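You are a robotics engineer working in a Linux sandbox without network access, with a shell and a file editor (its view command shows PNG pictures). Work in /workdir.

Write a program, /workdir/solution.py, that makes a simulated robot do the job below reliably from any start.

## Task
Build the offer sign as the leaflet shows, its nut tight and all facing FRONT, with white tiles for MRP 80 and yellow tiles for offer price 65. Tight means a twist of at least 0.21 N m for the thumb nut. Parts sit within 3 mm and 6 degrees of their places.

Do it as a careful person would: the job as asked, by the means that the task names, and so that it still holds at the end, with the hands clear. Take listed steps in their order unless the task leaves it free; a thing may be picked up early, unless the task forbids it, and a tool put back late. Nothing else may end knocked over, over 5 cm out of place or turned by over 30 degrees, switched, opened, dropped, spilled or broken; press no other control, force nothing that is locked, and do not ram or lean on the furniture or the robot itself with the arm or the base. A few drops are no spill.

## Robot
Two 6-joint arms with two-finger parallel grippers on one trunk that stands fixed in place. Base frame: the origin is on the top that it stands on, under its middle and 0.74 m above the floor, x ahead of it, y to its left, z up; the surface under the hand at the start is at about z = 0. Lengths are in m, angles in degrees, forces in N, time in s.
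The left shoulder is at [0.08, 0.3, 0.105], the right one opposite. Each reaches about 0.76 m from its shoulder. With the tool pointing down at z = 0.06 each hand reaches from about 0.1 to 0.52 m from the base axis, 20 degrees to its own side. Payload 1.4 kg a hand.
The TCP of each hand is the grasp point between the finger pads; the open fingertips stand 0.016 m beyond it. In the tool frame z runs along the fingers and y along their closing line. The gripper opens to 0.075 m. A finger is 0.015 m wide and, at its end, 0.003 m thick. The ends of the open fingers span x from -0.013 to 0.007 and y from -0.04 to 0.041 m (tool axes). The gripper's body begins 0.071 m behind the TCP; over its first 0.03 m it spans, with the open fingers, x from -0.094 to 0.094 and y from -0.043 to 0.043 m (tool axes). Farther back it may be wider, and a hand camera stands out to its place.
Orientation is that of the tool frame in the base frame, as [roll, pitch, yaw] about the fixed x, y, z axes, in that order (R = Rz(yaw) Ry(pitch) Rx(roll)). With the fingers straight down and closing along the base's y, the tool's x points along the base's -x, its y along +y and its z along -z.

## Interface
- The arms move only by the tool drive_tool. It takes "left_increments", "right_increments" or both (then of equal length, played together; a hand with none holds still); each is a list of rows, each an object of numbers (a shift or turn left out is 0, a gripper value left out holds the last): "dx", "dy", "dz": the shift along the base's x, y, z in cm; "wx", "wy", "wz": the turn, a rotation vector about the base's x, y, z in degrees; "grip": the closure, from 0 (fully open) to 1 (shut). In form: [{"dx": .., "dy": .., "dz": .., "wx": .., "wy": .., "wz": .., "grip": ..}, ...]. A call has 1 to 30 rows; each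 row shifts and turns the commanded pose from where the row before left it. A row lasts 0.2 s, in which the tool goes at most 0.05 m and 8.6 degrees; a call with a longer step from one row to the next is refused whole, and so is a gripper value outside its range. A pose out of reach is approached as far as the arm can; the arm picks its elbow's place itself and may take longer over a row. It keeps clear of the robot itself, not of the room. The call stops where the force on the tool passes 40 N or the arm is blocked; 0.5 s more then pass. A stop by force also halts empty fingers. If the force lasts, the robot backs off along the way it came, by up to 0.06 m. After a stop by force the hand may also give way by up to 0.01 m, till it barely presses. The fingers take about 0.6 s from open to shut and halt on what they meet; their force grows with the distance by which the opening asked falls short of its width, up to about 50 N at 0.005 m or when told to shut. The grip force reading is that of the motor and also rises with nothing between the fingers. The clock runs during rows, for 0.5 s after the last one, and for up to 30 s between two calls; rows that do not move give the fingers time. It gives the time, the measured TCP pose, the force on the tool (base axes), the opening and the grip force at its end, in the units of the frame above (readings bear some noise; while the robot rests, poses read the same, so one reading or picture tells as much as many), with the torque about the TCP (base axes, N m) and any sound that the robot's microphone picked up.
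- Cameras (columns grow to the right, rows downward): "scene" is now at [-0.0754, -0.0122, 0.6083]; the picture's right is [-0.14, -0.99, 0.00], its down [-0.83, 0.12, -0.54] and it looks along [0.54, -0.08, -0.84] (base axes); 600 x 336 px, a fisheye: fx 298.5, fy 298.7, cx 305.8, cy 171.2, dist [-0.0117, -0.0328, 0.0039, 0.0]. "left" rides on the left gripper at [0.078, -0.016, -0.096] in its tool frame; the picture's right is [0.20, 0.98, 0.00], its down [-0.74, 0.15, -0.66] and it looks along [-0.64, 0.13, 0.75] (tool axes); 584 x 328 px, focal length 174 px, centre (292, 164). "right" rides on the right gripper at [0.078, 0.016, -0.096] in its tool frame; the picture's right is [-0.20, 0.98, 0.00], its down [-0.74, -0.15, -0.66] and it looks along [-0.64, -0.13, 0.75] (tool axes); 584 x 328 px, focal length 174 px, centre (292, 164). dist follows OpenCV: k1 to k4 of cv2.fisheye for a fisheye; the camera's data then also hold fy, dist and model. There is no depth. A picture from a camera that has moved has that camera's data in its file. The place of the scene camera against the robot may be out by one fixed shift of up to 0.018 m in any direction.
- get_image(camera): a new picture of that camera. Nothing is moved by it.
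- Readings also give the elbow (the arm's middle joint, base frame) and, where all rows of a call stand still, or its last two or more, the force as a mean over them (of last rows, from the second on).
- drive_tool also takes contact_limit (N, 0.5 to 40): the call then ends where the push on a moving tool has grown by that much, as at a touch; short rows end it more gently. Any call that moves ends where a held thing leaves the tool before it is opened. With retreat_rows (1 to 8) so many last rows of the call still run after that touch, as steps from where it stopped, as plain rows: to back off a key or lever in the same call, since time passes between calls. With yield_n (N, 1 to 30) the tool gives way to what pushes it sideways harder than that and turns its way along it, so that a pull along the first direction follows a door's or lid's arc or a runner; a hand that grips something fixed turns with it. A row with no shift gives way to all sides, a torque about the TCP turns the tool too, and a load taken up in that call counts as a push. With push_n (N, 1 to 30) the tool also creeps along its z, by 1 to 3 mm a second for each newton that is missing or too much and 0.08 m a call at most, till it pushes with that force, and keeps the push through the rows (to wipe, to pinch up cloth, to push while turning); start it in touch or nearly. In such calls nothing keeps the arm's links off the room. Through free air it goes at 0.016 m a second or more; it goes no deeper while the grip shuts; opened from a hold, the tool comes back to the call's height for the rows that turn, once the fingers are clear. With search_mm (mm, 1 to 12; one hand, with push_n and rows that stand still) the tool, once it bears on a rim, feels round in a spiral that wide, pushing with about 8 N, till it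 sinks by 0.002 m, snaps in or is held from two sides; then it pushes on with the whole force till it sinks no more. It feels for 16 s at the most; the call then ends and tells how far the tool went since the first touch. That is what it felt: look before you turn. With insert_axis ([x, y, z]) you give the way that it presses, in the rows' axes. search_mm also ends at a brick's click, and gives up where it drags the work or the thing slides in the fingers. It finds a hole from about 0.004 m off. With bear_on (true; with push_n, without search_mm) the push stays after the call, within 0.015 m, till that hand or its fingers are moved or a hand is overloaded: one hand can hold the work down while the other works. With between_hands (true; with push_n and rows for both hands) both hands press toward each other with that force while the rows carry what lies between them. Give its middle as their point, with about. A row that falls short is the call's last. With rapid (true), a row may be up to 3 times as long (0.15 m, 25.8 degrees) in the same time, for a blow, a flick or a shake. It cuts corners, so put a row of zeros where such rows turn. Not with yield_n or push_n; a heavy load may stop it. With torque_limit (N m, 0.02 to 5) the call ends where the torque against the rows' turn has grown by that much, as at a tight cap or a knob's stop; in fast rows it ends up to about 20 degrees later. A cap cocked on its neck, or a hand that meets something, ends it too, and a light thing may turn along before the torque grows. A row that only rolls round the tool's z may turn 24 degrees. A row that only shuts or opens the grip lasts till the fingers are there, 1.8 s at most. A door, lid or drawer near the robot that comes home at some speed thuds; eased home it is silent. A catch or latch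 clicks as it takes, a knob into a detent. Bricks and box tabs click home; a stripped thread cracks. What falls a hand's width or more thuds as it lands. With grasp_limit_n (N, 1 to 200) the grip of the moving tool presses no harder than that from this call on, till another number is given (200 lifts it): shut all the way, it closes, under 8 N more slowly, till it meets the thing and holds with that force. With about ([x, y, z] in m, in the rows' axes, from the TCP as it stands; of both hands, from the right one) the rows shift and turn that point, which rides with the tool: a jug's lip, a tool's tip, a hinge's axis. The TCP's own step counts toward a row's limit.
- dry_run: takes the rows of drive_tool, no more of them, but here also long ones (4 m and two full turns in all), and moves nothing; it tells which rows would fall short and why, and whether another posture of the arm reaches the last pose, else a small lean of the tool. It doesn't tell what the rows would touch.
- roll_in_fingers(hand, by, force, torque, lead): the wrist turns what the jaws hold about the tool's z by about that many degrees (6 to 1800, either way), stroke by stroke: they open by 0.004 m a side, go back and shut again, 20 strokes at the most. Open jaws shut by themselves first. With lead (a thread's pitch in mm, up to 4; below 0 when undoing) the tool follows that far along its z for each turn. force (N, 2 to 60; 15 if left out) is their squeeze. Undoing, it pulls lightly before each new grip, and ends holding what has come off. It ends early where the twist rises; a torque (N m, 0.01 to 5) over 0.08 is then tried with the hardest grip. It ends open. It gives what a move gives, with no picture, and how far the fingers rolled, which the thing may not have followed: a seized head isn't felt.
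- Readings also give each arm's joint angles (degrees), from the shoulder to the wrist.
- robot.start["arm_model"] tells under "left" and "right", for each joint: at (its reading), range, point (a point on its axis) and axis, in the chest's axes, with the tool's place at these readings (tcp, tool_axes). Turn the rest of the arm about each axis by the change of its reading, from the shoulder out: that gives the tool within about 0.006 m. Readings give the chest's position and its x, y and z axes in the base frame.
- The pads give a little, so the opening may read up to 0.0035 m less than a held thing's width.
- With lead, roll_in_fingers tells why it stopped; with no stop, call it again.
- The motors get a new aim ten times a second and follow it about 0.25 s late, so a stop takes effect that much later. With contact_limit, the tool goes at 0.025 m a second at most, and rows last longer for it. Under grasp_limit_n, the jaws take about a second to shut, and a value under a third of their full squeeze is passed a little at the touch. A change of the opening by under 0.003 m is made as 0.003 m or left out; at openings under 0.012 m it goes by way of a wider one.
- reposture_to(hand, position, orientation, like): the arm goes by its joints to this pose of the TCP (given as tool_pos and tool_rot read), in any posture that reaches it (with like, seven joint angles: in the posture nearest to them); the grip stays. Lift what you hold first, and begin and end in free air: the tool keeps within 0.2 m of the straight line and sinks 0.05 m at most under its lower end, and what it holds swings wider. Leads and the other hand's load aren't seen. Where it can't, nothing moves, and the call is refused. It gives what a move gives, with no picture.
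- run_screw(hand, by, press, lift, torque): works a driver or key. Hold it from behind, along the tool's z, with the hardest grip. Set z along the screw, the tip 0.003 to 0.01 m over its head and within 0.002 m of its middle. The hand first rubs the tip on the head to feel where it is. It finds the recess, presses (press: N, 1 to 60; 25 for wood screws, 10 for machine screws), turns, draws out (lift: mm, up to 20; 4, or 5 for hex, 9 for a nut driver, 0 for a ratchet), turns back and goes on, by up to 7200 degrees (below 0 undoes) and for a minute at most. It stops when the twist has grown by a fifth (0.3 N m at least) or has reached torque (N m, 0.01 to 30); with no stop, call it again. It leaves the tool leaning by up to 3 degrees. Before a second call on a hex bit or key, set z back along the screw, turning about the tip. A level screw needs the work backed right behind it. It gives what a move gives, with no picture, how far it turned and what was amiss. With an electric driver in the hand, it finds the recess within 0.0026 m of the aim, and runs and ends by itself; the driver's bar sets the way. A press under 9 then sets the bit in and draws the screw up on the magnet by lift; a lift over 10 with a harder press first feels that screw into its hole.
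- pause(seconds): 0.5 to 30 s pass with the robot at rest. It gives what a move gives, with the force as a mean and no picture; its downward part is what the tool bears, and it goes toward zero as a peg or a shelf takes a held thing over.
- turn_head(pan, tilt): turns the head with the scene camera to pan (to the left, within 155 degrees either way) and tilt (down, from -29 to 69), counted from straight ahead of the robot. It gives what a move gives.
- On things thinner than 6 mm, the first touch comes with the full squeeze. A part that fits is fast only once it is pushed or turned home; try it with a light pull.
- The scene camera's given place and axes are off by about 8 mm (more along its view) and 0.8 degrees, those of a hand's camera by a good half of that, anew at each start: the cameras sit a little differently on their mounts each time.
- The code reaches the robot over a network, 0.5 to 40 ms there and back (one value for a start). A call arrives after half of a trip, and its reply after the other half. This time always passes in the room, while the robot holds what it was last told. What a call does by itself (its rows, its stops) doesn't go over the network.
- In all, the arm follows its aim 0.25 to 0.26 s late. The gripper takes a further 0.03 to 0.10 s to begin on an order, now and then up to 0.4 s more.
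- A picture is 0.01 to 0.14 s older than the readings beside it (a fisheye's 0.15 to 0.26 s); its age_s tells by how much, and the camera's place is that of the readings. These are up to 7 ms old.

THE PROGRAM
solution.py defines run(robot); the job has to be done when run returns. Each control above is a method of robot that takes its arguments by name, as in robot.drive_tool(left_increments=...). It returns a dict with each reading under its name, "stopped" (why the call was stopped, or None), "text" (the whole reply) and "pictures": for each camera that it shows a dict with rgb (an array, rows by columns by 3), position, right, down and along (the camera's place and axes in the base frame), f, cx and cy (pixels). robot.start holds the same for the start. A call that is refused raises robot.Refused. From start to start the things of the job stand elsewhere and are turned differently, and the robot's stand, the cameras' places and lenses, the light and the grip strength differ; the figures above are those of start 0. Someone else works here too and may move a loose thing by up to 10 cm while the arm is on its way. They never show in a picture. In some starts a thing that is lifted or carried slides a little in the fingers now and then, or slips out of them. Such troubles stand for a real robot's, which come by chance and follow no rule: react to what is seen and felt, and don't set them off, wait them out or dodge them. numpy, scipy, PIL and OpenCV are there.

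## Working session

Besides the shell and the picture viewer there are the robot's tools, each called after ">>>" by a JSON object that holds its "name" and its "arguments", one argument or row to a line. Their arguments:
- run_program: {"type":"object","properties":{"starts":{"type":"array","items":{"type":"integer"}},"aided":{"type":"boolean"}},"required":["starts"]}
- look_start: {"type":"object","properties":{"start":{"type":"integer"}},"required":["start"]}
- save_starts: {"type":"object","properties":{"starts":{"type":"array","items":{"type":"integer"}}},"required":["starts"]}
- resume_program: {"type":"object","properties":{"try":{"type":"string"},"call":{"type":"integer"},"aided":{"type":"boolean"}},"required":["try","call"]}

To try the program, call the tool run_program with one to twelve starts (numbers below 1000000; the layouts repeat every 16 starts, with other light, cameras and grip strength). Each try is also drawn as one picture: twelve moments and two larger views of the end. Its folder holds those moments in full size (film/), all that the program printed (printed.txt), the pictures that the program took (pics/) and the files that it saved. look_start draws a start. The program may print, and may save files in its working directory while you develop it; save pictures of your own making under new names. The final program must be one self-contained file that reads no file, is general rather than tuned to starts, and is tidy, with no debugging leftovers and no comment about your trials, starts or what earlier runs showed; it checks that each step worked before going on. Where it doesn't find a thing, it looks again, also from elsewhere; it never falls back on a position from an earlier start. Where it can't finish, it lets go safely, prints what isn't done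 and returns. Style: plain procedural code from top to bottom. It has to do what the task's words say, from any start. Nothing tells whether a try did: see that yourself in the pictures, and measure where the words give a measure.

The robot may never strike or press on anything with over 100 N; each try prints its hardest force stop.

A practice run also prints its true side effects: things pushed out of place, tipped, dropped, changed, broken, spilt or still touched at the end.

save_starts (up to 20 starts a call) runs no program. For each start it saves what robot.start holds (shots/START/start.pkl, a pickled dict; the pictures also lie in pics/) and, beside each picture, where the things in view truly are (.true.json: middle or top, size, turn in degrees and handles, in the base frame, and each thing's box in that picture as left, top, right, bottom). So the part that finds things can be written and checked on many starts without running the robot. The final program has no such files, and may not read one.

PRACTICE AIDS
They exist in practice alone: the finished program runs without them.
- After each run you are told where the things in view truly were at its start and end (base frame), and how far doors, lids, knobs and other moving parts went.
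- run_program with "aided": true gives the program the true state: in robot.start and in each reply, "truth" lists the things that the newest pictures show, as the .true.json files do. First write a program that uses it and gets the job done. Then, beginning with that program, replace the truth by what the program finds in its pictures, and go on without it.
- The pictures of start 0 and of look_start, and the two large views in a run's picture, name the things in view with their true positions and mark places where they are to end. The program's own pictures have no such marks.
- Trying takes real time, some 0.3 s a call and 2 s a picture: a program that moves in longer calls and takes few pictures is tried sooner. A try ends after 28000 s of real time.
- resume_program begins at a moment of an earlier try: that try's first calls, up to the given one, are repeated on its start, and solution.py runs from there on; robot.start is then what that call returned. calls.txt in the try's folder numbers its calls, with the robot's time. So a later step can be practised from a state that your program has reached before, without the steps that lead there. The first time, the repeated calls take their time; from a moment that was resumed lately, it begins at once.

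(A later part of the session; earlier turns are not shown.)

>>> {"name": "run_program", "arguments": {
  "starts": [119,103,121,122,123,124,125,126,127,135,151,167],
  "aided": true
}}

```text
start 119: the program ran to its end; ended at 1304 s after 811 calls; force stops 0; side effects: none; picture: runs/041_start119/film.png
truly, at the start (base frame, m): sign foot middle [0.166, 0.052, 0.068], turned 90.0 degrees; sign column middle [0.382, -0.04, 0.035], turned -171.0 degrees; price rail middle [0.438, 0.038, 0.017], turned 92.0 degrees; zero tile middle [0.19, -0.14, 0.037], turned -90.0 degrees; eight tile middle [0.19, -0.24, 0.037], turned -90.0 degrees; five tile middle [0.26, -0.14, 0.037], turned -90.0 degrees; six tile middle [0.26, -0.19, 0.037], turned -90.0 degrees; header board middle [0.285, 0.278, 0.071], turned 0.0 degrees; thumb nut middle [0.287, 0.078, 0.008], turned -7.0 degrees; seven tile middle [0.26, -0.24, 0.037], turned -90.0 degrees; flush block carton middle [0.399, 0.51, 0.035], turned -88.0 degrees; rose soap carton middle [0.321, 0.51, 0.043], turned -93.0 degrees; three tile middle [0.19, -0.19, 0.037], turned -90.0 degrees; oats carton middle [0.295, -0.525, 0.02], turned -87.0 degrees; moth ball carton middle [0.243, 0.51, 0.037], turned -89.0 degrees; leaflet middle [0.571, -0.059, 0.133], turned -90.0 degrees
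truly, at the end (base frame, m): sign foot middle [0.165, 0.084, 0.068], turned -25.0 degrees; sign column middle [0.165, 0.083, 0.051], turned 164.0 degrees; price rail middle [0.165, 0.084, 0.103], turned -25.0 degrees; zero tile middle [0.117, 0.107, 0.135], turned -25.0 degrees; eight tile middle [0.079, 0.125, 0.135], turned -26.0 degrees; five tile middle [0.249, 0.044, 0.135], turned -25.0 degrees; six tile middle [0.212, 0.062, 0.135], turned -25.0 degrees; header board middle [0.164, 0.084, 0.169], turned -25.0 degrees; thumb nut middle [0.165, 0.084, 0.128], turned -168.0 degrees; rose soap carton middle [0.321, 0.51, 0.043], turned -93.0 degrees; flush block carton middle [0.399, 0.51, 0.035], turned -88.0 degrees; moth ball carton middle [0.243, 0.51, 0.037], turned -89.0 degrees; oats carton middle [0.295, -0.525, 0.02], turned -87.0 degrees; rose soap carton middle [0.321, 0.605, 0.043], turned -88.0 degrees; flush block carton middle [0.399, 0.605, 0.035], turned -92.0 degrees; salt carton middle [0.195, -0.525, 0.018], turned -94.0 degrees
truly, parts that move: brown carton left wall turns from 90 (shut) to 0 (open) degrees: 2 at the start, 2 to 2 on the way, 2 at the end; brown carton left top flap turns from 90 (shut) to 0 (open) degrees: 0 at the start, 0 to 0 on the way, 0 at the end
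The nut is tight: the wrist reads 0.52 N m.
The sign is built.

start 103: the program ran to its end; ended at 1427 s after 898 calls; force stops 0; side effects: none; picture: runs/041_start103/film.png
truly, at the start (base frame, m): sign foot middle [0.166, 0.052, 0.068], turned 90.0 degrees; sign column middle [0.382, -0.04, 0.035], turned -171.0 degrees; price rail middle [0.438, 0.038, 0.017], turned 92.0 degrees; zero tile middle [0.19, -0.14, 0.037], turned -90.0 degrees; eight tile middle [0.19, -0.24, 0.037], turned -90.0 degrees; five tile middle [0.26, -0.14, 0.037], turned -90.0 degrees; six tile middle [0.26, -0.19, 0.037], turned -90.0 degrees; header board middle [0.285, 0.278, 0.071], turned 0.0 degrees; thumb nut middle [0.287, 0.078, 0.008], turned -7.0 degrees; seven tile middle [0.26, -0.24, 0.037], turned -90.0 degrees; flush block carton middle [0.399, 0.51, 0.035], turned -88.0 degrees; rose soap carton middle [0.321, 0.51, 0.043], turned -93.0 degrees; three tile middle [0.19, -0.19, 0.037], turned -90.0 degrees; oats carton middle [0.295, -0.525, 0.02], turned -87.0 degrees; moth ball carton middle [0.243, 0.51, 0.037], turned -89.0 degrees; leaflet middle [0.571, -0.059, 0.133], turned -90.0 degrees
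truly, at the end (base frame, m): sign foot middle [0.221, 0.071, 0.068], turned -36.0 degrees; sign column middle [0.221, 0.071, 0.051], turned 177.0 degrees; price rail middle [0.221, 0.072, 0.103], turned -36.0 degrees; zero tile middle [0.18, 0.103, 0.135], turned -35.0 degrees; eight tile middle [0.145, 0.127, 0.135], turned -36.0 degrees; five tile middle [0.298, 0.017, 0.135], turned -36.0 degrees; six tile middle [0.263, 0.041, 0.135], turned -36.0 degrees; header board middle [0.222, 0.071, 0.169], turned -36.0 degrees; thumb nut middle [0.221, 0.071, 0.128], turned -138.0 degrees; rose soap carton middle [0.321, 0.51, 0.043], turned -93.0 degrees; flush block carton middle [0.399, 0.51, 0.035], turned -88.0 degrees; moth ball carton middle [0.243, 0.51, 0.037], turned -89.0 degrees; oats carton middle [0.295, -0.525, 0.02], turned -87.0 degrees; rose soap carton middle [0.321, 0.605, 0.043], turned -88.0 degrees; flush block carton middle [0.399, 0.605, 0.035], turned -92.0 degrees; salt carton middle [0.195, -0.525, 0.018], turned -94.0 degrees
truly, parts that move: brown carton left top flap turns from 90 (shut) to 0 (open) degrees: 0 at the start, 0 to 0 on the way, 0 at the end; brown carton front top flap turns from 90 (shut) to 0 (open) degrees: 0 at the start, 0 to 0 on the way, 0 at the end; brown carton left wall turns from 90 (shut) to 0 (open) degrees: 2 at the start, 2 to 2 on the way, 2 at the end
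Setback: there is no spot to set the rail aside
Setback: there is no spot to set the rail aside
The nut is tight: the wrist reads 0.57 N m.
The sign is built.

start 121: the program ran to its end; ended at 1254 s after 778 calls; force stops 0; side effects: none; picture: runs/041_start121/film.png
truly, at the start (base frame, m): sign foot middle [0.42, -0.021, 0.068], turned 177.0 degrees; sign column middle [0.1, -0.022, 0.035], turned -21.0 degrees; price rail middle [0.399, -0.281, 0.017], turned -91.0 degrees; zero tile middle [0.24, -0.29, 0.037], turned -90.0 degrees; five tile middle [0.31, -0.29, 0.037], turned -90.0 degrees; six tile middle [0.31, -0.34, 0.037], turned -90.0 degrees; header board middle [0.335, 0.125, 0.071], turned 0.0 degrees; thumb nut middle [0.261, -0.011, 0.008], turned 91.0 degrees; rose soap carton middle [0.371, 0.36, 0.043], turned -93.0 degrees; flush block carton middle [0.449, 0.36, 0.035], turned -88.0 degrees; moth ball carton middle [0.293, 0.36, 0.037], turned -89.0 degrees; seven tile middle [0.31, -0.39, 0.037], turned -90.0 degrees; rose soap carton middle [0.371, 0.455, 0.043], turned -88.0 degrees; three tile middle [0.24, -0.34, 0.037], turned -90.0 degrees; flush block carton middle [0.449, 0.455, 0.035], turned -92.0 degrees; moth ball carton middle [0.293, 0.455, 0.037], turned -93.0 degrees
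truly, at the end (base frame, m): sign foot middle [0.212, -0.098, 0.068], turned -83.0 degrees; sign column middle [0.213, -0.097, 0.051], turned -59.0 degrees; price rail middle [0.212, -0.099, 0.103], turned -83.0 degrees; zero tile middle [0.205, -0.047, 0.135], turned -83.0 degrees; eight tile middle [0.201, -0.006, 0.135], turned -83.0 degrees; five tile middle [0.223, -0.192, 0.135], turned -83.0 degrees; six tile middle [0.218, -0.15, 0.135], turned -83.0 degrees; header board middle [0.211, -0.099, 0.169], turned -83.0 degrees; thumb nut middle [0.212, -0.098, 0.128], turned -65.0 degrees; seven tile middle [0.31, -0.39, 0.037], turned -90.0 degrees; rose soap carton middle [0.371, 0.455, 0.043], turned -88.0 degrees; moth ball carton middle [0.293, 0.455, 0.037], turned -93.0 degrees; rose soap carton middle [0.371, 0.36, 0.043], turned -93.0 degrees; moth ball carton middle [0.293, 0.36, 0.037], turned -89.0 degrees; air freshener carton middle [0.215, 0.455, 0.039], turned -89.0 degrees; flush block carton middle [0.449, 0.455, 0.035], turned -92.0 degrees
The nut is tight: the wrist reads 0.55 N m.
The sign is built.

start 122: the program ran to its end; ended at 1014 s after 655 calls; force stops 0; side effects: none; picture: runs/041_start122/film.png
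truly, at the start (base frame, m): sign foot middle [0.254, -0.202, 0.068], turned -12.0 degrees; sign column middle [0.163, -0.331, 0.035], turned 130.0 degrees; price rail middle [0.453, -0.243, 0.017], turned -86.0 degrees; zero tile middle [0.29, -0.34, 0.037], turned -90.0 degrees; eight tile middle [0.29, -0.44, 0.037], turned -90.0 degrees; five tile middle [0.36, -0.34, 0.037], turned -90.0 degrees; six tile middle [0.36, -0.39, 0.037], turned -90.0 degrees; header board middle [0.385, 0.075, 0.071], turned 0.0 degrees; thumb nut middle [0.246, -0.022, 0.008], turned 82.0 degrees; rose soap carton middle [0.421, 0.31, 0.043], turned -93.0 degrees; moth ball carton middle [0.343, 0.31, 0.037], turned -89.0 degrees; flush block carton middle [0.499, 0.31, 0.035], turned -88.0 degrees; rose soap carton middle [0.421, 0.405, 0.043], turned -88.0 degrees; moth ball carton middle [0.343, 0.405, 0.037], turned -93.0 degrees; air freshener carton middle [0.265, 0.31, 0.039], turned -86.0 degrees; three tile middle [0.29, -0.39, 0.037], turned -90.0 degrees
truly, at the end (base frame, m): sign foot middle [0.291, -0.154, 0.068], turned -12.0 degrees; sign column middle [0.291, -0.154, 0.051], turned -13.0 degrees; price rail middle [0.291, -0.155, 0.103], turned -12.0 degrees; zero tile middle [0.241, -0.144, 0.135], turned -13.0 degrees; eight tile middle [0.2, -0.135, 0.135], turned -12.0 degrees; five tile middle [0.383, -0.175, 0.135], turned -12.0 degrees; six tile middle [0.342, -0.166, 0.135], turned -12.0 degrees; header board middle [0.291, -0.155, 0.169], turned -12.0 degrees; thumb nut middle [0.291, -0.154, 0.128], turned 61.0 degrees; seven tile middle [0.36, -0.44, 0.037], turned -90.0 degrees; moth ball carton middle [0.343, 0.405, 0.037], turned -93.0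 degrees; rose soap carton middle [0.421, 0.405, 0.043], turned -88.0 degrees; air freshener carton middle [0.265, 0.405, 0.039], turned -89.0 degrees; three tile middle [0.29, -0.39, 0.037], turned -90.0 degrees; moth ball carton middle [0.343, 0.31, 0.037], turned -89.0 degrees; rose soap carton middle [0.421, 0.31, 0.043], turned -93.0 degrees
The nut is tight: the wrist reads 0.59 N m.
The sign is built.

start 123: the program ran to its end; ended at 1005 s after 632 calls; force stops 0; side effects: none; picture: runs/041_start123/film.png
truly, at the start (base frame, m): sign foot middle [0.32, -0.145, 0.068], turned 82.0 degrees; sign column middle [0.181, -0.178, 0.035], turned -78.0 degrees; price rail middle [0.441, -0.243, 0.017], turned 99.0 degrees; zero tile middle [0.29, -0.34, 0.037], turned -90.0 degrees; eight tile middle [0.29, -0.44, 0.037], turned -90.0 degrees; five tile middle [0.36, -0.34, 0.037], turned -90.0 degrees; six tile middle [0.36, -0.39, 0.037], turned -90.0 degrees; header board middle [0.385, 0.075, 0.071], turned 0.0 degrees; thumb nut middle [0.244, -0.018, 0.008], turned 56.0 degrees; rose soap carton middle [0.421, 0.31, 0.043], turned -93.0 degrees; moth ball carton middle [0.343, 0.31, 0.037], turned -89.0 degrees; flush block carton middle [0.499, 0.31, 0.035], turned -88.0 degrees; rose soap carton middle [0.421, 0.405, 0.043], turned -88.0 degrees; moth ball carton middle [0.343, 0.405, 0.037], turned -93.0 degrees; air freshener carton middle [0.265, 0.31, 0.039], turned -86.0 degrees; three tile middle [0.29, -0.39, 0.037], turned -90.0 degrees
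truly, at the end (base frame, m): sign foot middle [0.276, -0.126, 0.068], turned 82.0 degrees; sign column middle [0.277, -0.126, 0.051], turned 118.0 degrees; price rail middle [0.276, -0.126, 0.103], turned 81.0 degrees; zero tile middle [0.269, -0.177, 0.135], turned 81.0 degrees; eight tile middle [0.262, -0.219, 0.135], turned 82.0 degrees; five tile middle [0.29, -0.034, 0.135], turned 81.0 degrees; six tile middle [0.283, -0.074, 0.135], turned 82.0 degrees; header board middle [0.276, -0.127, 0.169], turned 82.0 degrees; thumb nut middle [0.276, -0.126, 0.128], turned 42.0 degrees; moth ball carton middle [0.343, 0.405, 0.037], turned -93.0 degrees; rose soap carton middle [0.421, 0.405, 0.043], turned -88.0 degrees; air freshener carton middle [0.265, 0.405, 0.039], turned -89.0 degrees; seven tile middle [0.36, -0.44, 0.037], turned -90.0 degrees; three tile middle [0.29, -0.39, 0.037], turned -90.0 degrees; moth ball carton middle [0.343, 0.31, 0.037], turned -89.0 degrees; rose soap carton middle [0.421, 0.31, 0.043], turned -93.0 degrees
The nut is tight: the wrist reads 0.58 N m.
The sign is built.

start 124: the program ran to its end; ended at 1594 s after 979 calls; force stops 0; side effects: none; picture: runs/041_start124/film.png
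truly, at the start (base frame, m): sign foot middle [0.21, 0.082, 0.068], turned 142.0 degrees; sign column middle [0.265, -0.113, 0.035], turned -36.0 degrees; price rail middle [0.464, -0.178, 0.017], turned 110.0 degrees; zero tile middle [0.29, -0.19, 0.037], turned -90.0 degrees; eight tile middle [0.29, -0.29, 0.037], turned -90.0 degrees; five tile middle [0.36, -0.19, 0.037], turned -90.0 degrees; six tile middle [0.36, -0.24, 0.037], turned -90.0 degrees; header board middle [0.385, 0.222, 0.071], turned 0.0 degrees; thumb nut middle [0.367, 0.073, 0.008], turned -118.0 degrees; seven tile middle [0.36, -0.29, 0.037], turned -90.0 degrees; three tile middle [0.29, -0.24, 0.037], turned -90.0 degrees; rose soap carton middle [0.421, 0.46, 0.043], turned -93.0 degrees; moth ball carton middle [0.343, 0.46, 0.037], turned -89.0 degrees; flush block carton middle [0.499, 0.46, 0.035], turned -88.0 degrees; air freshener carton middle [0.265, 0.46, 0.039], turned -86.0 degrees; rose soap carton middle [0.421, 0.555, 0.043], turned -88.0 degrees
truly, at the end (base frame, m): sign foot middle [0.185, -0.04, 0.068], turned -71.0 degrees; sign column middle [0.185, -0.041, 0.051], turned 72.0 degrees; price rail middle [0.184, -0.041, 0.103], turned -72.0 degrees; zero tile middle [0.167, 0.008, 0.135], turned -72.0 degrees; eight tile middle [0.155, 0.048, 0.135], turned -72.0 degrees; five tile middle [0.214, -0.13, 0.135], turned -72.0 degrees; six tile middle [0.201, -0.091, 0.135], turned -72.0 degrees; header board middle [0.185, -0.042, 0.169], turned -72.0 degrees; thumb nut middle [0.185, -0.04, 0.128], turned 165.0 degrees; moth ball carton middle [0.343, 0.46, 0.037], turned -89.0 degrees; air freshener carton middle [0.265, 0.46, 0.039], turned -86.0 degrees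; rose soap carton middle [0.421, 0.46, 0.043], turned -93.0 degrees; moth ball carton middle [0.343, 0.555, 0.037], turned -93.0 degrees; air freshener carton middle [0.265, 0.555, 0.039], turned -89.0 degrees; rose soap carton middle [0.421, 0.555, 0.043], turned -88.0 degrees; oats carton middle [0.395, -0.575, 0.02], turned -87.0 degrees
truly, parts that move: brown carton left top flap turns from 90 (shut) to 0 (open) degrees: 0 at the start, 0 to 0 on the way, 0 at the end; brown carton left wall turns from 90 (shut) to 0 (open) degrees: 2 at the start, 2 to 2 on the way, 2 at the end
The nut is tight: the wrist reads 0.57 N m.
The sign is built.

start 125: the program ran to its end; ended at 1240 s after 791 calls; force stops 0; side effects: none; picture: runs/041_start125/film.png
truly, at the start (base frame, m): sign foot middle [0.21, 0.008, 0.068], turned -59.0 degrees; sign column middle [0.455, 0.366, 0.035], turned -69.0 degrees; price rail middle [0.485, -0.129, 0.017], turned -92.0 degrees; zero tile middle [0.29, -0.14, 0.037], turned -90.0 degrees; eight tile middle [0.29, -0.24, 0.037], turned -90.0 degrees; five tile middle [0.36, -0.14, 0.037], turned -90.0 degrees; six tile middle [0.36, -0.19, 0.037], turned -90.0 degrees; header board middle [0.385, 0.275, 0.071], turned 0.0 degrees; thumb nut middle [0.399, 0.13, 0.008], turned 32.0 degrees; seven tile middle [0.36, -0.24, 0.037], turned -90.0 degrees; three tile middle [0.29, -0.19, 0.037], turned -90.0 degrees; rose soap carton middle [0.421, 0.51, 0.043], turned -93.0 degrees; moth ball carton middle [0.343, 0.51, 0.037], turned -89.0 degrees; oats carton middle [0.395, -0.525, 0.02], turned -87.0 degrees; flush block carton middle [0.499, 0.51, 0.035], turned -88.0 degrees; air freshener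 carton middle [0.265, 0.51, 0.039], turned -86.0 degrees
truly, at the end (base frame, m): sign foot middle [0.161, 0.022, 0.068], turned -57.0 degrees; sign column middle [0.161, 0.022, 0.051], turned -148.0 degrees; price rail middle [0.162, 0.022, 0.103], turned -57.0 degrees; zero tile middle [0.133, 0.066, 0.135], turned -56.0 degrees; eight tile middle [0.11, 0.101, 0.135], turned -56.0 degrees; five tile middle [0.214, -0.056, 0.135], turned -56.0 degrees; six tile middle [0.191, -0.021, 0.135], turned -56.0 degrees; header board middle [0.161, 0.022, 0.169], turned -57.0 degrees; thumb nut middle [0.161, 0.022, 0.128], turned -32.0 degrees; moth ball carton middle [0.343, 0.51, 0.037], turned -89.0 degrees; air freshener carton middle [0.265, 0.51, 0.039], turned -86.0 degrees; rose soap carton middle [0.421, 0.51, 0.043], turned -93.0 degrees; moth ball carton middle [0.343, 0.605, 0.037], turned -93.0 degrees; salt carton middle [0.295, -0.525, 0.018], turned -94.0 degrees; oats carton middle [0.395, -0.525, 0.02], turned -87.0 degrees; air freshener carton middle [0.265, 0.605, 0.039], turned -89.0 degrees
truly, parts that move: brown carton left top flap turns from 90 (shut) to 0 (open) degrees: 0 at the start, 0 to 0 on the way, 0 at the end; brown carton left wall turns from 90 (shut) to 0 (open) degrees: 2 at the start, 2 to 2 on the way, 2 at the end; brown carton left bottom flap turns from 90 (shut) to 0 (open) degrees: 0 at the start, 0 to 0 on the way, 0 at the end
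The nut is tight: the wrist reads 0.63 N m.
The sign is built.

start 126: the program ran to its end; ended at 665 s after 341 calls; force stops 0; side effects: none; picture: runs/041_start126/film.png
truly, at the start (base frame, m): sign foot middle [0.342, -0.166, 0.068], turned 14.0 degrees; sign column middle [0.25, -0.051, 0.035], turned 130.0 degrees; price rail middle [0.176, -0.196, 0.017], turned -94.0 degrees; zero tile middle [0.29, -0.29, 0.037], turned -90.0 degrees; eight tile middle [0.29, -0.39, 0.037], turned -90.0 degrees; five tile middle [0.36, -0.29, 0.037], turned -90.0 degrees; six tile middle [0.36, -0.34, 0.037], turned -90.0 degrees; header board middle [0.385, 0.125, 0.071], turned 0.0 degrees; thumb nut middle [0.319, 0.024, 0.008], turned -134.0 degrees; rose soap carton middle [0.421, 0.36, 0.043], turned -93.0 degrees; moth ball carton middle [0.343, 0.36, 0.037], turned -89.0 degrees; seven tile middle [0.36, -0.39, 0.037], turned -90.0 degrees; three tile middle [0.29, -0.34, 0.037], turned -90.0 degrees; flush block carton middle [0.499, 0.36, 0.035], turned -88.0 degrees; air freshener carton middle [0.265, 0.36, 0.039], turned -86.0 degrees; rose soap carton middle [0.421, 0.455, 0.043], turned -88.0 degrees
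truly, at the end (base frame, m): sign foot middle [0.274, -0.109, 0.068], turned -92.0 degrees; sign column middle [0.273, -0.108, 0.051], turned 127.0 degrees; price rail middle [0.273, -0.108, 0.103], turned -92.0 degrees; zero tile middle [0.29, -0.29, 0.037], turned -90.0 degrees; eight tile middle [0.29, -0.39, 0.037], turned -90.0 degrees; five tile middle [0.36, -0.29, 0.037], turned -90.0 degrees; six tile middle [0.36, -0.34, 0.037], turned -90.0 degrees; header board middle [0.385, 0.125, 0.071], turned 0.0 degrees; thumb nut middle [0.265, 0.055, 0.008], turned -130.0 degrees; moth ball carton middle [0.343, 0.455, 0.037], turned -93.0 degrees; rose soap carton middle [0.421, 0.455, 0.043], turned -88.0 degrees; air freshener carton middle [0.265, 0.455, 0.039], turned -89.0 degrees; moth ball carton middle [0.343, 0.36, 0.037], turned -89.0 degrees; seven tile middle [0.36, -0.39, 0.037], turned -90.0 degrees; rose soap carton middle [0.421, 0.36, 0.043], turned -93.0 degrees; air freshener carton middle [0.265, 0.36, 0.039], turned -86.0 degrees
Setback: something has been moved
Setback: there is no spot to set the nut aside
Setback: there is no spot to set the nut aside
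Setback: there is no spot to set the nut aside
Setback: there is no spot to set the nut aside
Setback: there is no spot to set the nut aside
Setback: there is no spot to set the nut aside
Setback: there is no spot to set the nut aside
Not done: nut, white 8, white 0, yellow 6, yellow 5, header

start 127: the program ran to its end; ended at 1125 s after 728 calls; force stops 0; side effects: none; picture: runs/041_start127/film.png
truly, at the start (base frame, m): sign foot middle [0.279, -0.18, 0.068], turned -78.0 degrees; sign column middle [0.238, 0.014, 0.035], turned 146.0 degrees; price rail middle [0.433, -0.106, 0.017], turned 99.0 degrees; zero tile middle [0.29, -0.34, 0.037], turned -90.0 degrees; eight tile middle [0.29, -0.44, 0.037], turned -90.0 degrees; five tile middle [0.36, -0.34, 0.037], turned -90.0 degrees; six tile middle [0.36, -0.39, 0.037], turned -90.0 degrees; header board middle [0.385, 0.075, 0.071], turned 0.0 degrees; thumb nut middle [0.332, -0.022, 0.008], turned 7.0 degrees; rose soap carton middle [0.421, 0.31, 0.043], turned -93.0 degrees; moth ball carton middle [0.343, 0.31, 0.037], turned -89.0 degrees; flush block carton middle [0.499, 0.31, 0.035], turned -88.0 degrees; rose soap carton middle [0.421, 0.405, 0.043], turned -88.0 degrees; moth ball carton middle [0.343, 0.405, 0.037], turned -93.0 degrees; air freshener carton middle [0.265, 0.31, 0.039], turned -86.0 degrees; three tile middle [0.29, -0.39, 0.037], turned -90.0 degrees
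truly, at the end (base frame, m): sign foot middle [0.182, -0.134, 0.068], turned 24.0 degrees; sign column middle [0.182, -0.133, 0.051], turned 125.0 degrees; price rail middle [0.181, -0.133, 0.103], turned 24.0 degrees; zero tile middle [0.133, -0.154, 0.135], turned 24.0 degrees; eight tile middle [0.095, -0.172, 0.135], turned 24.0 degrees; five tile middle [0.266, -0.095, 0.135], turned 24.0 degrees; six tile middle [0.229, -0.112, 0.135], turned 24.0 degrees; header board middle [0.18, -0.134, 0.169], turned 24.0 degrees; thumb nut middle [0.182, -0.134, 0.128], turned 3.0 degrees; seven tile middle [0.36, -0.44, 0.037], turned -90.0 degrees; three tile middle [0.29, -0.39, 0.037], turned -90.0 degrees; moth ball carton middle [0.343, 0.405, 0.037], turned -93.0 degrees; air freshener carton middle [0.265, 0.405, 0.039], turned -89.0 degrees; rose soap carton middle [0.421, 0.405, 0.043], turned -88.0 degrees; moth ball carton middle [0.343, 0.31, 0.037], turned -89.0 degrees; air freshener carton middle [0.265, 0.31, 0.039], turned -86.0 degrees
The nut is tight: the wrist reads 0.54 N m.
The sign is built.

start 135: the program ran to its end; ended at 1249 s after 796 calls; force stops 0; side effects: none; picture: runs/041_start135/film.png
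truly, at the start (base frame, m): sign foot middle [0.166, 0.052, 0.068], turned 90.0 degrees; sign column middle [0.382, -0.04, 0.035], turned -171.0 degrees; price rail middle [0.438, 0.038, 0.017], turned 92.0 degrees; zero tile middle [0.19, -0.14, 0.037], turned -90.0 degrees; eight tile middle [0.19, -0.24, 0.037], turned -90.0 degrees; five tile middle [0.26, -0.14, 0.037], turned -90.0 degrees; six tile middle [0.26, -0.19, 0.037], turned -90.0 degrees; header board middle [0.285, 0.278, 0.071], turned 0.0 degrees; thumb nut middle [0.287, 0.078, 0.008], turned -7.0 degrees; seven tile middle [0.26, -0.24, 0.037], turned -90.0 degrees; flush block carton middle [0.399, 0.51, 0.035], turned -88.0 degrees; rose soap carton middle [0.321, 0.51, 0.043], turned -93.0 degrees; three tile middle [0.19, -0.19, 0.037], turned -90.0 degrees; oats carton middle [0.295, -0.525, 0.02], turned -87.0 degrees; moth ball carton middle [0.243, 0.51, 0.037], turned -89.0 degrees; leaflet middle [0.571, -0.059, 0.133], turned -90.0 degrees
truly, at the end (base frame, m): sign foot middle [0.198, 0.048, 0.068], turned -22.0 degrees; sign column middle [0.198, 0.049, 0.051], turned 178.0 degrees; price rail middle [0.198, 0.047, 0.103], turned -22.0 degrees; zero tile middle [0.15, 0.067, 0.135], turned -21.0 degrees; eight tile middle [0.111, 0.082, 0.135], turned -21.0 degrees; five tile middle [0.286, 0.012, 0.135], turned -22.0 degrees; six tile middle [0.246, 0.029, 0.135], turned -22.0 degrees; header board middle [0.198, 0.048, 0.169], turned -22.0 degrees; thumb nut middle [0.198, 0.048, 0.128], turned -9.0 degrees; rose soap carton middle [0.321, 0.51, 0.043], turned -93.0 degrees; flush block carton middle [0.399, 0.51, 0.035], turned -88.0 degrees; moth ball carton middle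 [0.243, 0.51, 0.037], turned -89.0 degrees; oats carton middle [0.295, -0.525, 0.02], turned -87.0 degrees; rose soap carton middle [0.321, 0.605, 0.043], turned -88.0 degrees; flush block carton middle [0.399, 0.605, 0.035], turned -92.0 degrees; salt carton middle [0.195, -0.525, 0.018], turned -94.0 degrees
truly, parts that move: brown carton left top flap turns from 90 (shut) to 0 (open) degrees: 0 at the start, 0 to 0 on the way, 0 at the end; brown carton left wall turns from 90 (shut) to 0 (open) degrees: 2 at the start, 2 to 2 on the way, 2 at the end
Setback: there is no spot to set the rail aside
The nut is tight: the wrist reads 0.53 N m.
The sign is built.

start 151: the program ran to its end; ended at 1219 s after 785 calls; force stops 0; side effects: none; picture: runs/041_start151/film.png
truly, at the start (base frame, m): sign foot middle [0.166, 0.052, 0.068], turned 90.0 degrees; sign column middle [0.382, -0.04, 0.035], turned -171.0 degrees; price rail middle [0.438, 0.038, 0.017], turned 92.0 degrees; zero tile middle [0.19, -0.14, 0.037], turned -90.0 degrees; eight tile middle [0.19, -0.24, 0.037], turned -90.0 degrees; five tile middle [0.26, -0.14, 0.037], turned -90.0 degrees; six tile middle [0.26, -0.19, 0.037], turned -90.0 degrees; header board middle [0.285, 0.278, 0.071], turned 0.0 degrees; thumb nut middle [0.287, 0.078, 0.008], turned -7.0 degrees; seven tile middle [0.26, -0.24, 0.037], turned -90.0 degrees; flush block carton middle [0.399, 0.51, 0.035], turned -88.0 degrees; rose soap carton middle [0.321, 0.51, 0.043], turned -93.0 degrees; three tile middle [0.19, -0.19, 0.037], turned -90.0 degrees; oats carton middle [0.295, -0.525, 0.02], turned -87.0 degrees; moth ball carton middle [0.243, 0.51, 0.037], turned -89.0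 degrees; leaflet middle [0.571, -0.059, 0.133], turned -90.0 degrees
truly, at the end (base frame, m): sign foot middle [0.174, 0.069, 0.068], turned -23.0 degrees; sign column middle [0.174, 0.069, 0.051], turned 166.0 degrees; price rail middle [0.174, 0.069, 0.103], turned -23.0 degrees; zero tile middle [0.126, 0.089, 0.135], turned -23.0 degrees; eight tile middle [0.087, 0.106, 0.135], turned -23.0 degrees; five tile middle [0.26, 0.032, 0.135], turned -23.0 degrees; six tile middle [0.222, 0.048, 0.135], turned -23.0 degrees; header board middle [0.174, 0.069, 0.169], turned -23.0 degrees; thumb nut middle [0.174, 0.069, 0.128], turned -60.0 degrees; rose soap carton middle [0.321, 0.51, 0.043], turned -93.0 degrees; flush block carton middle [0.399, 0.51, 0.035], turned -88.0 degrees; moth ball carton middle [0.243, 0.51, 0.037], turned -89.0 degrees; oats carton middle [0.295, -0.525, 0.02], turned -87.0 degrees; rose soap carton middle [0.321, 0.605, 0.043], turned -88.0 degrees; flush block carton middle [0.399, 0.605, 0.035], turned -92.0 degrees; salt carton middle [0.195, -0.525, 0.018], turned -94.0 degrees
truly, parts that move: brown carton left top flap turns from 90 (shut) to 0 (open) degrees: 0 at the start, 0 to 0 on the way, 0 at the end; brown carton left wall turns from 90 (shut) to 0 (open) degrees: 2 at the start, 2 to 2 on the way, 2 at the end
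The nut is tight: the wrist reads 0.64 N m.
The sign is built.

start 167: the program ran to its end; ended at 1383 s after 890 calls; force stops 0; side effects: none; picture: runs/041_start167/film.png
truly, at the start (base frame, m): sign foot middle [0.166, 0.052, 0.068], turned 90.0 degrees; sign column middle [0.382, -0.04, 0.035], turned -171.0 degrees; price rail middle [0.438, 0.038, 0.017], turned 92.0 degrees; zero tile middle [0.19, -0.14, 0.037], turned -90.0 degrees; eight tile middle [0.19, -0.24, 0.037], turned -90.0 degrees; five tile middle [0.26, -0.14, 0.037], turned -90.0 degrees; six tile middle [0.26, -0.19, 0.037], turned -90.0 degrees; header board middle [0.285, 0.278, 0.071], turned 0.0 degrees; thumb nut middle [0.287, 0.078, 0.008], turned -7.0 degrees; seven tile middle [0.26, -0.24, 0.037], turned -90.0 degrees; flush block carton middle [0.399, 0.51, 0.035], turned -88.0 degrees; rose soap carton middle [0.321, 0.51, 0.043], turned -93.0 degrees; three tile middle [0.19, -0.19, 0.037], turned -90.0 degrees; oats carton middle [0.295, -0.525, 0.02], turned -87.0 degrees; moth ball carton middle [0.243, 0.51, 0.037], turned -89.0 degrees; leaflet middle [0.571, -0.059, 0.133], turned -90.0 degrees
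truly, at the end (base frame, m): sign foot middle [0.198, 0.053, 0.068], turned -64.0 degrees; sign column middle [0.199, 0.053, 0.051], turned 171.0 degrees; price rail middle [0.198, 0.053, 0.103], turned -64.0 degrees; zero tile middle [0.175, 0.1, 0.135], turned -64.0 degrees; eight tile middle [0.156, 0.138, 0.135], turned -64.0 degrees; five tile middle [0.239, -0.031, 0.135], turned -63.0 degrees; six tile middle [0.221, 0.007, 0.135], turned -64.0 degrees; header board middle [0.198, 0.053, 0.169], turned -64.0 degrees; thumb nut middle [0.198, 0.053, 0.128], turned -76.0 degrees; rose soap carton middle [0.321, 0.51, 0.043], turned -93.0 degrees; flush block carton middle [0.399, 0.51, 0.035], turned -88.0 degrees; moth ball carton middle [0.243, 0.51, 0.037], turned -89.0 degrees; oats carton middle [0.295, -0.525, 0.02], turned -87.0 degrees; rose soap carton middle [0.321, 0.605, 0.043], turned -88.0 degrees; flush block carton middle [0.399, 0.605, 0.035], turned -92.0 degrees; salt carton middle [0.195, -0.525, 0.018], turned -94.0 degrees
truly, parts that move: brown carton left top flap turns from 90 (shut) to 0 (open) degrees: 0 at the start, 0 to 0 on the way, 0 at the end; brown carton left wall turns from 90 (shut) to 0 (open) degrees: 2 at the start, 2 to 2 on the way, 2 at the end
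Setback: there is no spot to set the rail aside
Setback: something has been moved
The nut is tight: the wrist reads 0.57 N m.
The sign is built.
```

```bash
cd /workdir/dev && ./n.sh 41 126 | grep -v " trip " | tail -32; sed -n 1,110p ../src/n_build.py
```

```text
#248 277s dip right [-0. -0.1 -5.4 -0.9 -1.5 0.9] F=[-1.5 -1.8 -1.5] T=[-0.02, -0.01, 0.02] w=24.8
#250 280s lower right -14.4 [ -0.2 -0.5 -14. -0.1 -0.1 0.1] F=[4. 2.8 3.2] T=[-0.06, 0.03, 0.11] w=24.8
#251 281s lower right -23 [ -0.4 -0.4 -15.8 0.6 0.6 0. ] F=[1.9 1.7 6.6] T=[-0.13, 0.13, 0.07] w=24.8
#251 281s NOT IN column [-15.76]
#256 285s lined column [-0. -0.7 -0.7 -0.5 -0.3 0. ] err [4.2 0.2 0.5 0. ]
#259 287s lined column [-0.1 -0.7 -0.5 -0.5 -0.4 0. ] err [4.2 0.3 0.7 0. ]
#262 290s lined column [ 0.2 -0.3 -0.4 -0.3 -0.5 0.4] err [4.6 0.9 0.9 0. ]
#263 291s dip right [-0.3 -0.3 -5.6 -1. -1.3 0.4] F=[-0.6 -1.5 -0.4] T=[0.03, 0.04, -0.01] w=24.8
#265 293s lower right -46.3 [ 0.3 -0.4 -46.1 -0.1 -0.1 0. ] F=[3.7 3.4 2.8] T=[-0.1, 0.06, 0.05] w=24.8
#266 294s lower right -71.1 [ 0.3 -0.1 -69.7 0. 0. 0. ] F=[3.3 2.6 2.7] T=[-0.07, 0.06, 0.05] w=24.8
#267 295s lower right -94.7 [ -0.6 -0.8 -94.4 0.2 0.3 0.2] F=[ 0.8 -1. 2.8] T=[-0.1, 0.05, 0.09] w=24.8
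#268 296s lower right -119 [ -0. -1.2 -119.3 -0. -0.1 0.1] F=[ 1.1 -1. 3. ] T=[-0.13, 0.15, 0.08] w=24.8
#274 301s placed column [-0.1 -0.1 0.3 0.6 -0. -0. ] err [5. 0.3 0.3 0. ]
#279 307s PICK rail right 0.854 [ 0. 0. 22.5 11. -0. 179.7]
#289 314s lifted right F=[ 0.2 -0.5 -5.5] T=[0.04, -0.06, -0.02] w=27.9
#306 335s lined rail [-0.1 0.3 0.6 1.2 -1. 0.1] err [ 5.1 1.1 -0.4 0. ]
#308 336s lined rail [-0. 0.4 0.6 1.2 -1. 0.1] err [ 5.2 1. -0.4 0. ]
#309 338s dip right [-1. 0.1 -5.1 0.3 -1.9 0.2] F=[-2.2 -3. -2.2] T=[0.0, 0.05, 0.0] w=27.9
#311 341s lower right -14.1 [ -0.4 -0.7 -15.2 -0.1 -1. 0.3] F=[4.3 5.4 2.5] T=[-0.13, 0.0, -0.08] w=27.9
#312 342s lower right -24.2 [ -0.2 -0.5 -25.3 0. -0.5 0.2] F=[4.1 5.4 2.1] T=[-0.06, 0.02, -0.04] w=27.9
#313 344s lower right -50.3 [ -0.2 -0.4 -50.1 -0.1 -0.3 0.1] F=[4.2 5. 1.8] T=[-0.09, 0.03, -0.07] w=27.9
#319 349s placed rail [-0.4 -0.2 0.1 -0. -0.1 0.1] err [4.9 0.8 0.1 0.1]
#324 354s PICK nut right 0.64 [ 0. 0. 19.5 2.7 13.8 -22.4]
#332 361s moved nut [-53.9 31.2 0.1 0. 0. 0. ]
#332 361s SETBACK something has been moved 
#335 435s SETBACK there is no spot to set the nut aside 
#336 502s SETBACK there is no spot to set the nut aside 
#337 577s SETBACK there is no spot to set the nut aside 
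#338 682s SETBACK there is no spot to set the nut aside 
#339 825s SETBACK there is no spot to set the nut aside 
#340 936s SETBACK there is no spot to set the nut aside 
#341 1016s SETBACK there is no spot to set the nut aside 
from m_site import *
# ---------------------------------------------------------------- fitting a part into its seat

LINED_UP = {"rail": spread_of(0.35, 0.35, 1.2, 1.2, 1.2, 0.6), "header": spread_of(0.4, 0.4, 1.2, 1.2, 0.4, 0.15),
            "column": spread_of(0.35, 0.35, 1.2, 1.2, 1.2, 20), "nut": spread_of(0.35, 0.35, 1.2, 1.2, 1.2, 20),
            "white": spread_of(0.4, 0.4, 1.2, 1.2, 1.2, 1), "yellow": spread_of(0.4, 0.4, 1.2, 1.2, 1.2, 1)}
SLIDES = ((0.3, 0.3), (2, 3), (6, 10), (15, 25))  # of a part in the fingers: millimetres and degrees


def tips_of(name):
    """The points of a part that have to enter."""
    return np.outer((-LEG_X, LEG_X) if name == "header" else (0,), X)


def heights_over(s, name, pose):
    return apply(inverse(pose) @ pose_of(s, name), tips_of(name))[:, 2]


def shoulder_way(s, name):
    """Twist of a held part, in its own frame, and the rise of its tips, for a turn of the shoulder."""
    thing = s.things[name]
    way = adjoint(inverse(thing.pose)) @ joint_twists(thing.parent, s.arms[thing.parent].q)[:, 1]
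    return way, way[2] + np.cross(way[3:], tips_of(name))[:, 2]


def post_observer(s, name, mouth, depth, shunned):
    """Brings the other hand's camera to where it sees the part and its seat across the holding hand's view.

    Lines of sight near the shunned ones count for little. Gives the cameras to work with.
    """
    hand = parent_of(s, name)
    along = sight_of(s, hand, mouth)
    points = skin_of(s, name)
    spots = np.vstack([points[::len(points) // 12 + 1], apply(mouth, np.repeat(tips_of(name), 6, 0))])
    coming = [(label, raised(pose, height), solids) for label, pose, solids in hand_bodies(s, hand)
              for height in (0.05, -depth / 2, -depth - 0.015)]

    def across(sight):
        fresh = np.prod([ramp(sight @ old, 1.05, 0.3) for old in shunned[-2:]], axis=0)
        return fresh * np.linalg.norm(np.cross(sight, along), axis=1) * from_aside(sight) * ramp(-sight[:, 2], 0, 0.45)

    if go_to_view(s, [OTHER[hand]], spots, across, coming) is None:
        return [hand]
    shunned.append(sight_of(s, OTHER[hand], mouth))
    return [hand, OTHER[hand]]


def sight_of(s, hand, pose):
    line = (pose - pose_of(s, hand + " camera"))[:3, 3]
    return line / np.linalg.norm(line)


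def see_in_hand(s, name, parent, cameras, wanted, slides):
    """Looks how a held part lies to its seat; gives the number of cameras that show it well.

    Till that is the number wanted, more and more slide in the fingers is allowed for.
    """
    for distance, angle in slides:
        allow_for_slide(s, name, distance, angle)
        fits = [look(s, camera).fits for camera in cameras]
        count = sum(fits_well(fit[name]) for fit in fits)
        if count >= wanted:
            break
    seats = [fit[parent] for fit in fits if fit[parent] is not None]
    if seats and max(fit.share for fit in seats) < 0.3:
        raise Setback(f"the {parent} isn't where it was")
    return count


def line_up(s, name, parent, mouth, cameras, wanted):
    """Sets the part just over the mouth, where a dip of the shoulder takes it in; tells whether it shows there."""
    def goal():
        way, rises = shoulder_way(s, name)
        return pose_of(s, parent) @ mouth @ from_twist(0.003 * way / rises.max())

    thing = s.things[name]
    move_part(s, name, raised(goal(), 0.002), pace=0.5, rest=2)
    for attempt in range(5):
        if settle(s, thing.parent, goal(), thing.pose, LINED_UP[thing.kind]) > 9:
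            raise Setback(f"something keeps the {name} from its seat")
        if attempt == 4 or not wanted:
            break
        wanted = see_in_hand(s, name, parent, cameras, wanted, SLIDES[:3])
        off = to_twist(inverse(goal()) @ pose_of(s, name))
        note("lined", name, off, s)
        if attempt and (np.abs(off) < 1.3 * LINED_UP[thing.kind]).all():
            break
    return wanted > 0


def dip(s, name, mouth, depth):
    """Lowers a part by the shoulder alone: while the other joints stick, it keeps its line.

    Where the shoulder stays short, it is pressed on by a few newtons more.
    """
    hand, levers = parent_of(s, name), -shoulder_way(s, name)[1]
    arm, sink, shoulder = s.arms[hand], ((heights_over(s, name, mouth) + depth) / levers).max(), np.eye(6)[1]
    goal, lead = arm.q[1] + sink, shoulder * (sink + arm.sticks[1, 1] - arm.sticks[:, 1].mean())
    drive(s, hand, [arm.q + arm.sticks.mean(0) + share * lead for share in (0.4, 0.6, 0.8, 1)], rest=3)
    for _ in range(3):
        if goal - arm.q[1] < 0.2 * sink:
            adjust_sticks(arm, np.outer((0, 0.5), shoulder * (arm.aim - arm.q - arm.sticks[1])))
            break
        drive(s, hand, [arm.aim + shoulder * min(goal - arm.q[1], 1.5 * levers.mean() / STIFFNESS[1])], rest=3)
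    note("dip", hand, inverse(mouth) @ pose_of(s, name), s)


def lower(s, name, mouth, depth):
    """Lets a part that has entered down till it is on its seat or catches."""
    while heights_over(s, name, mouth).max() > -depth + 0.0015:
```

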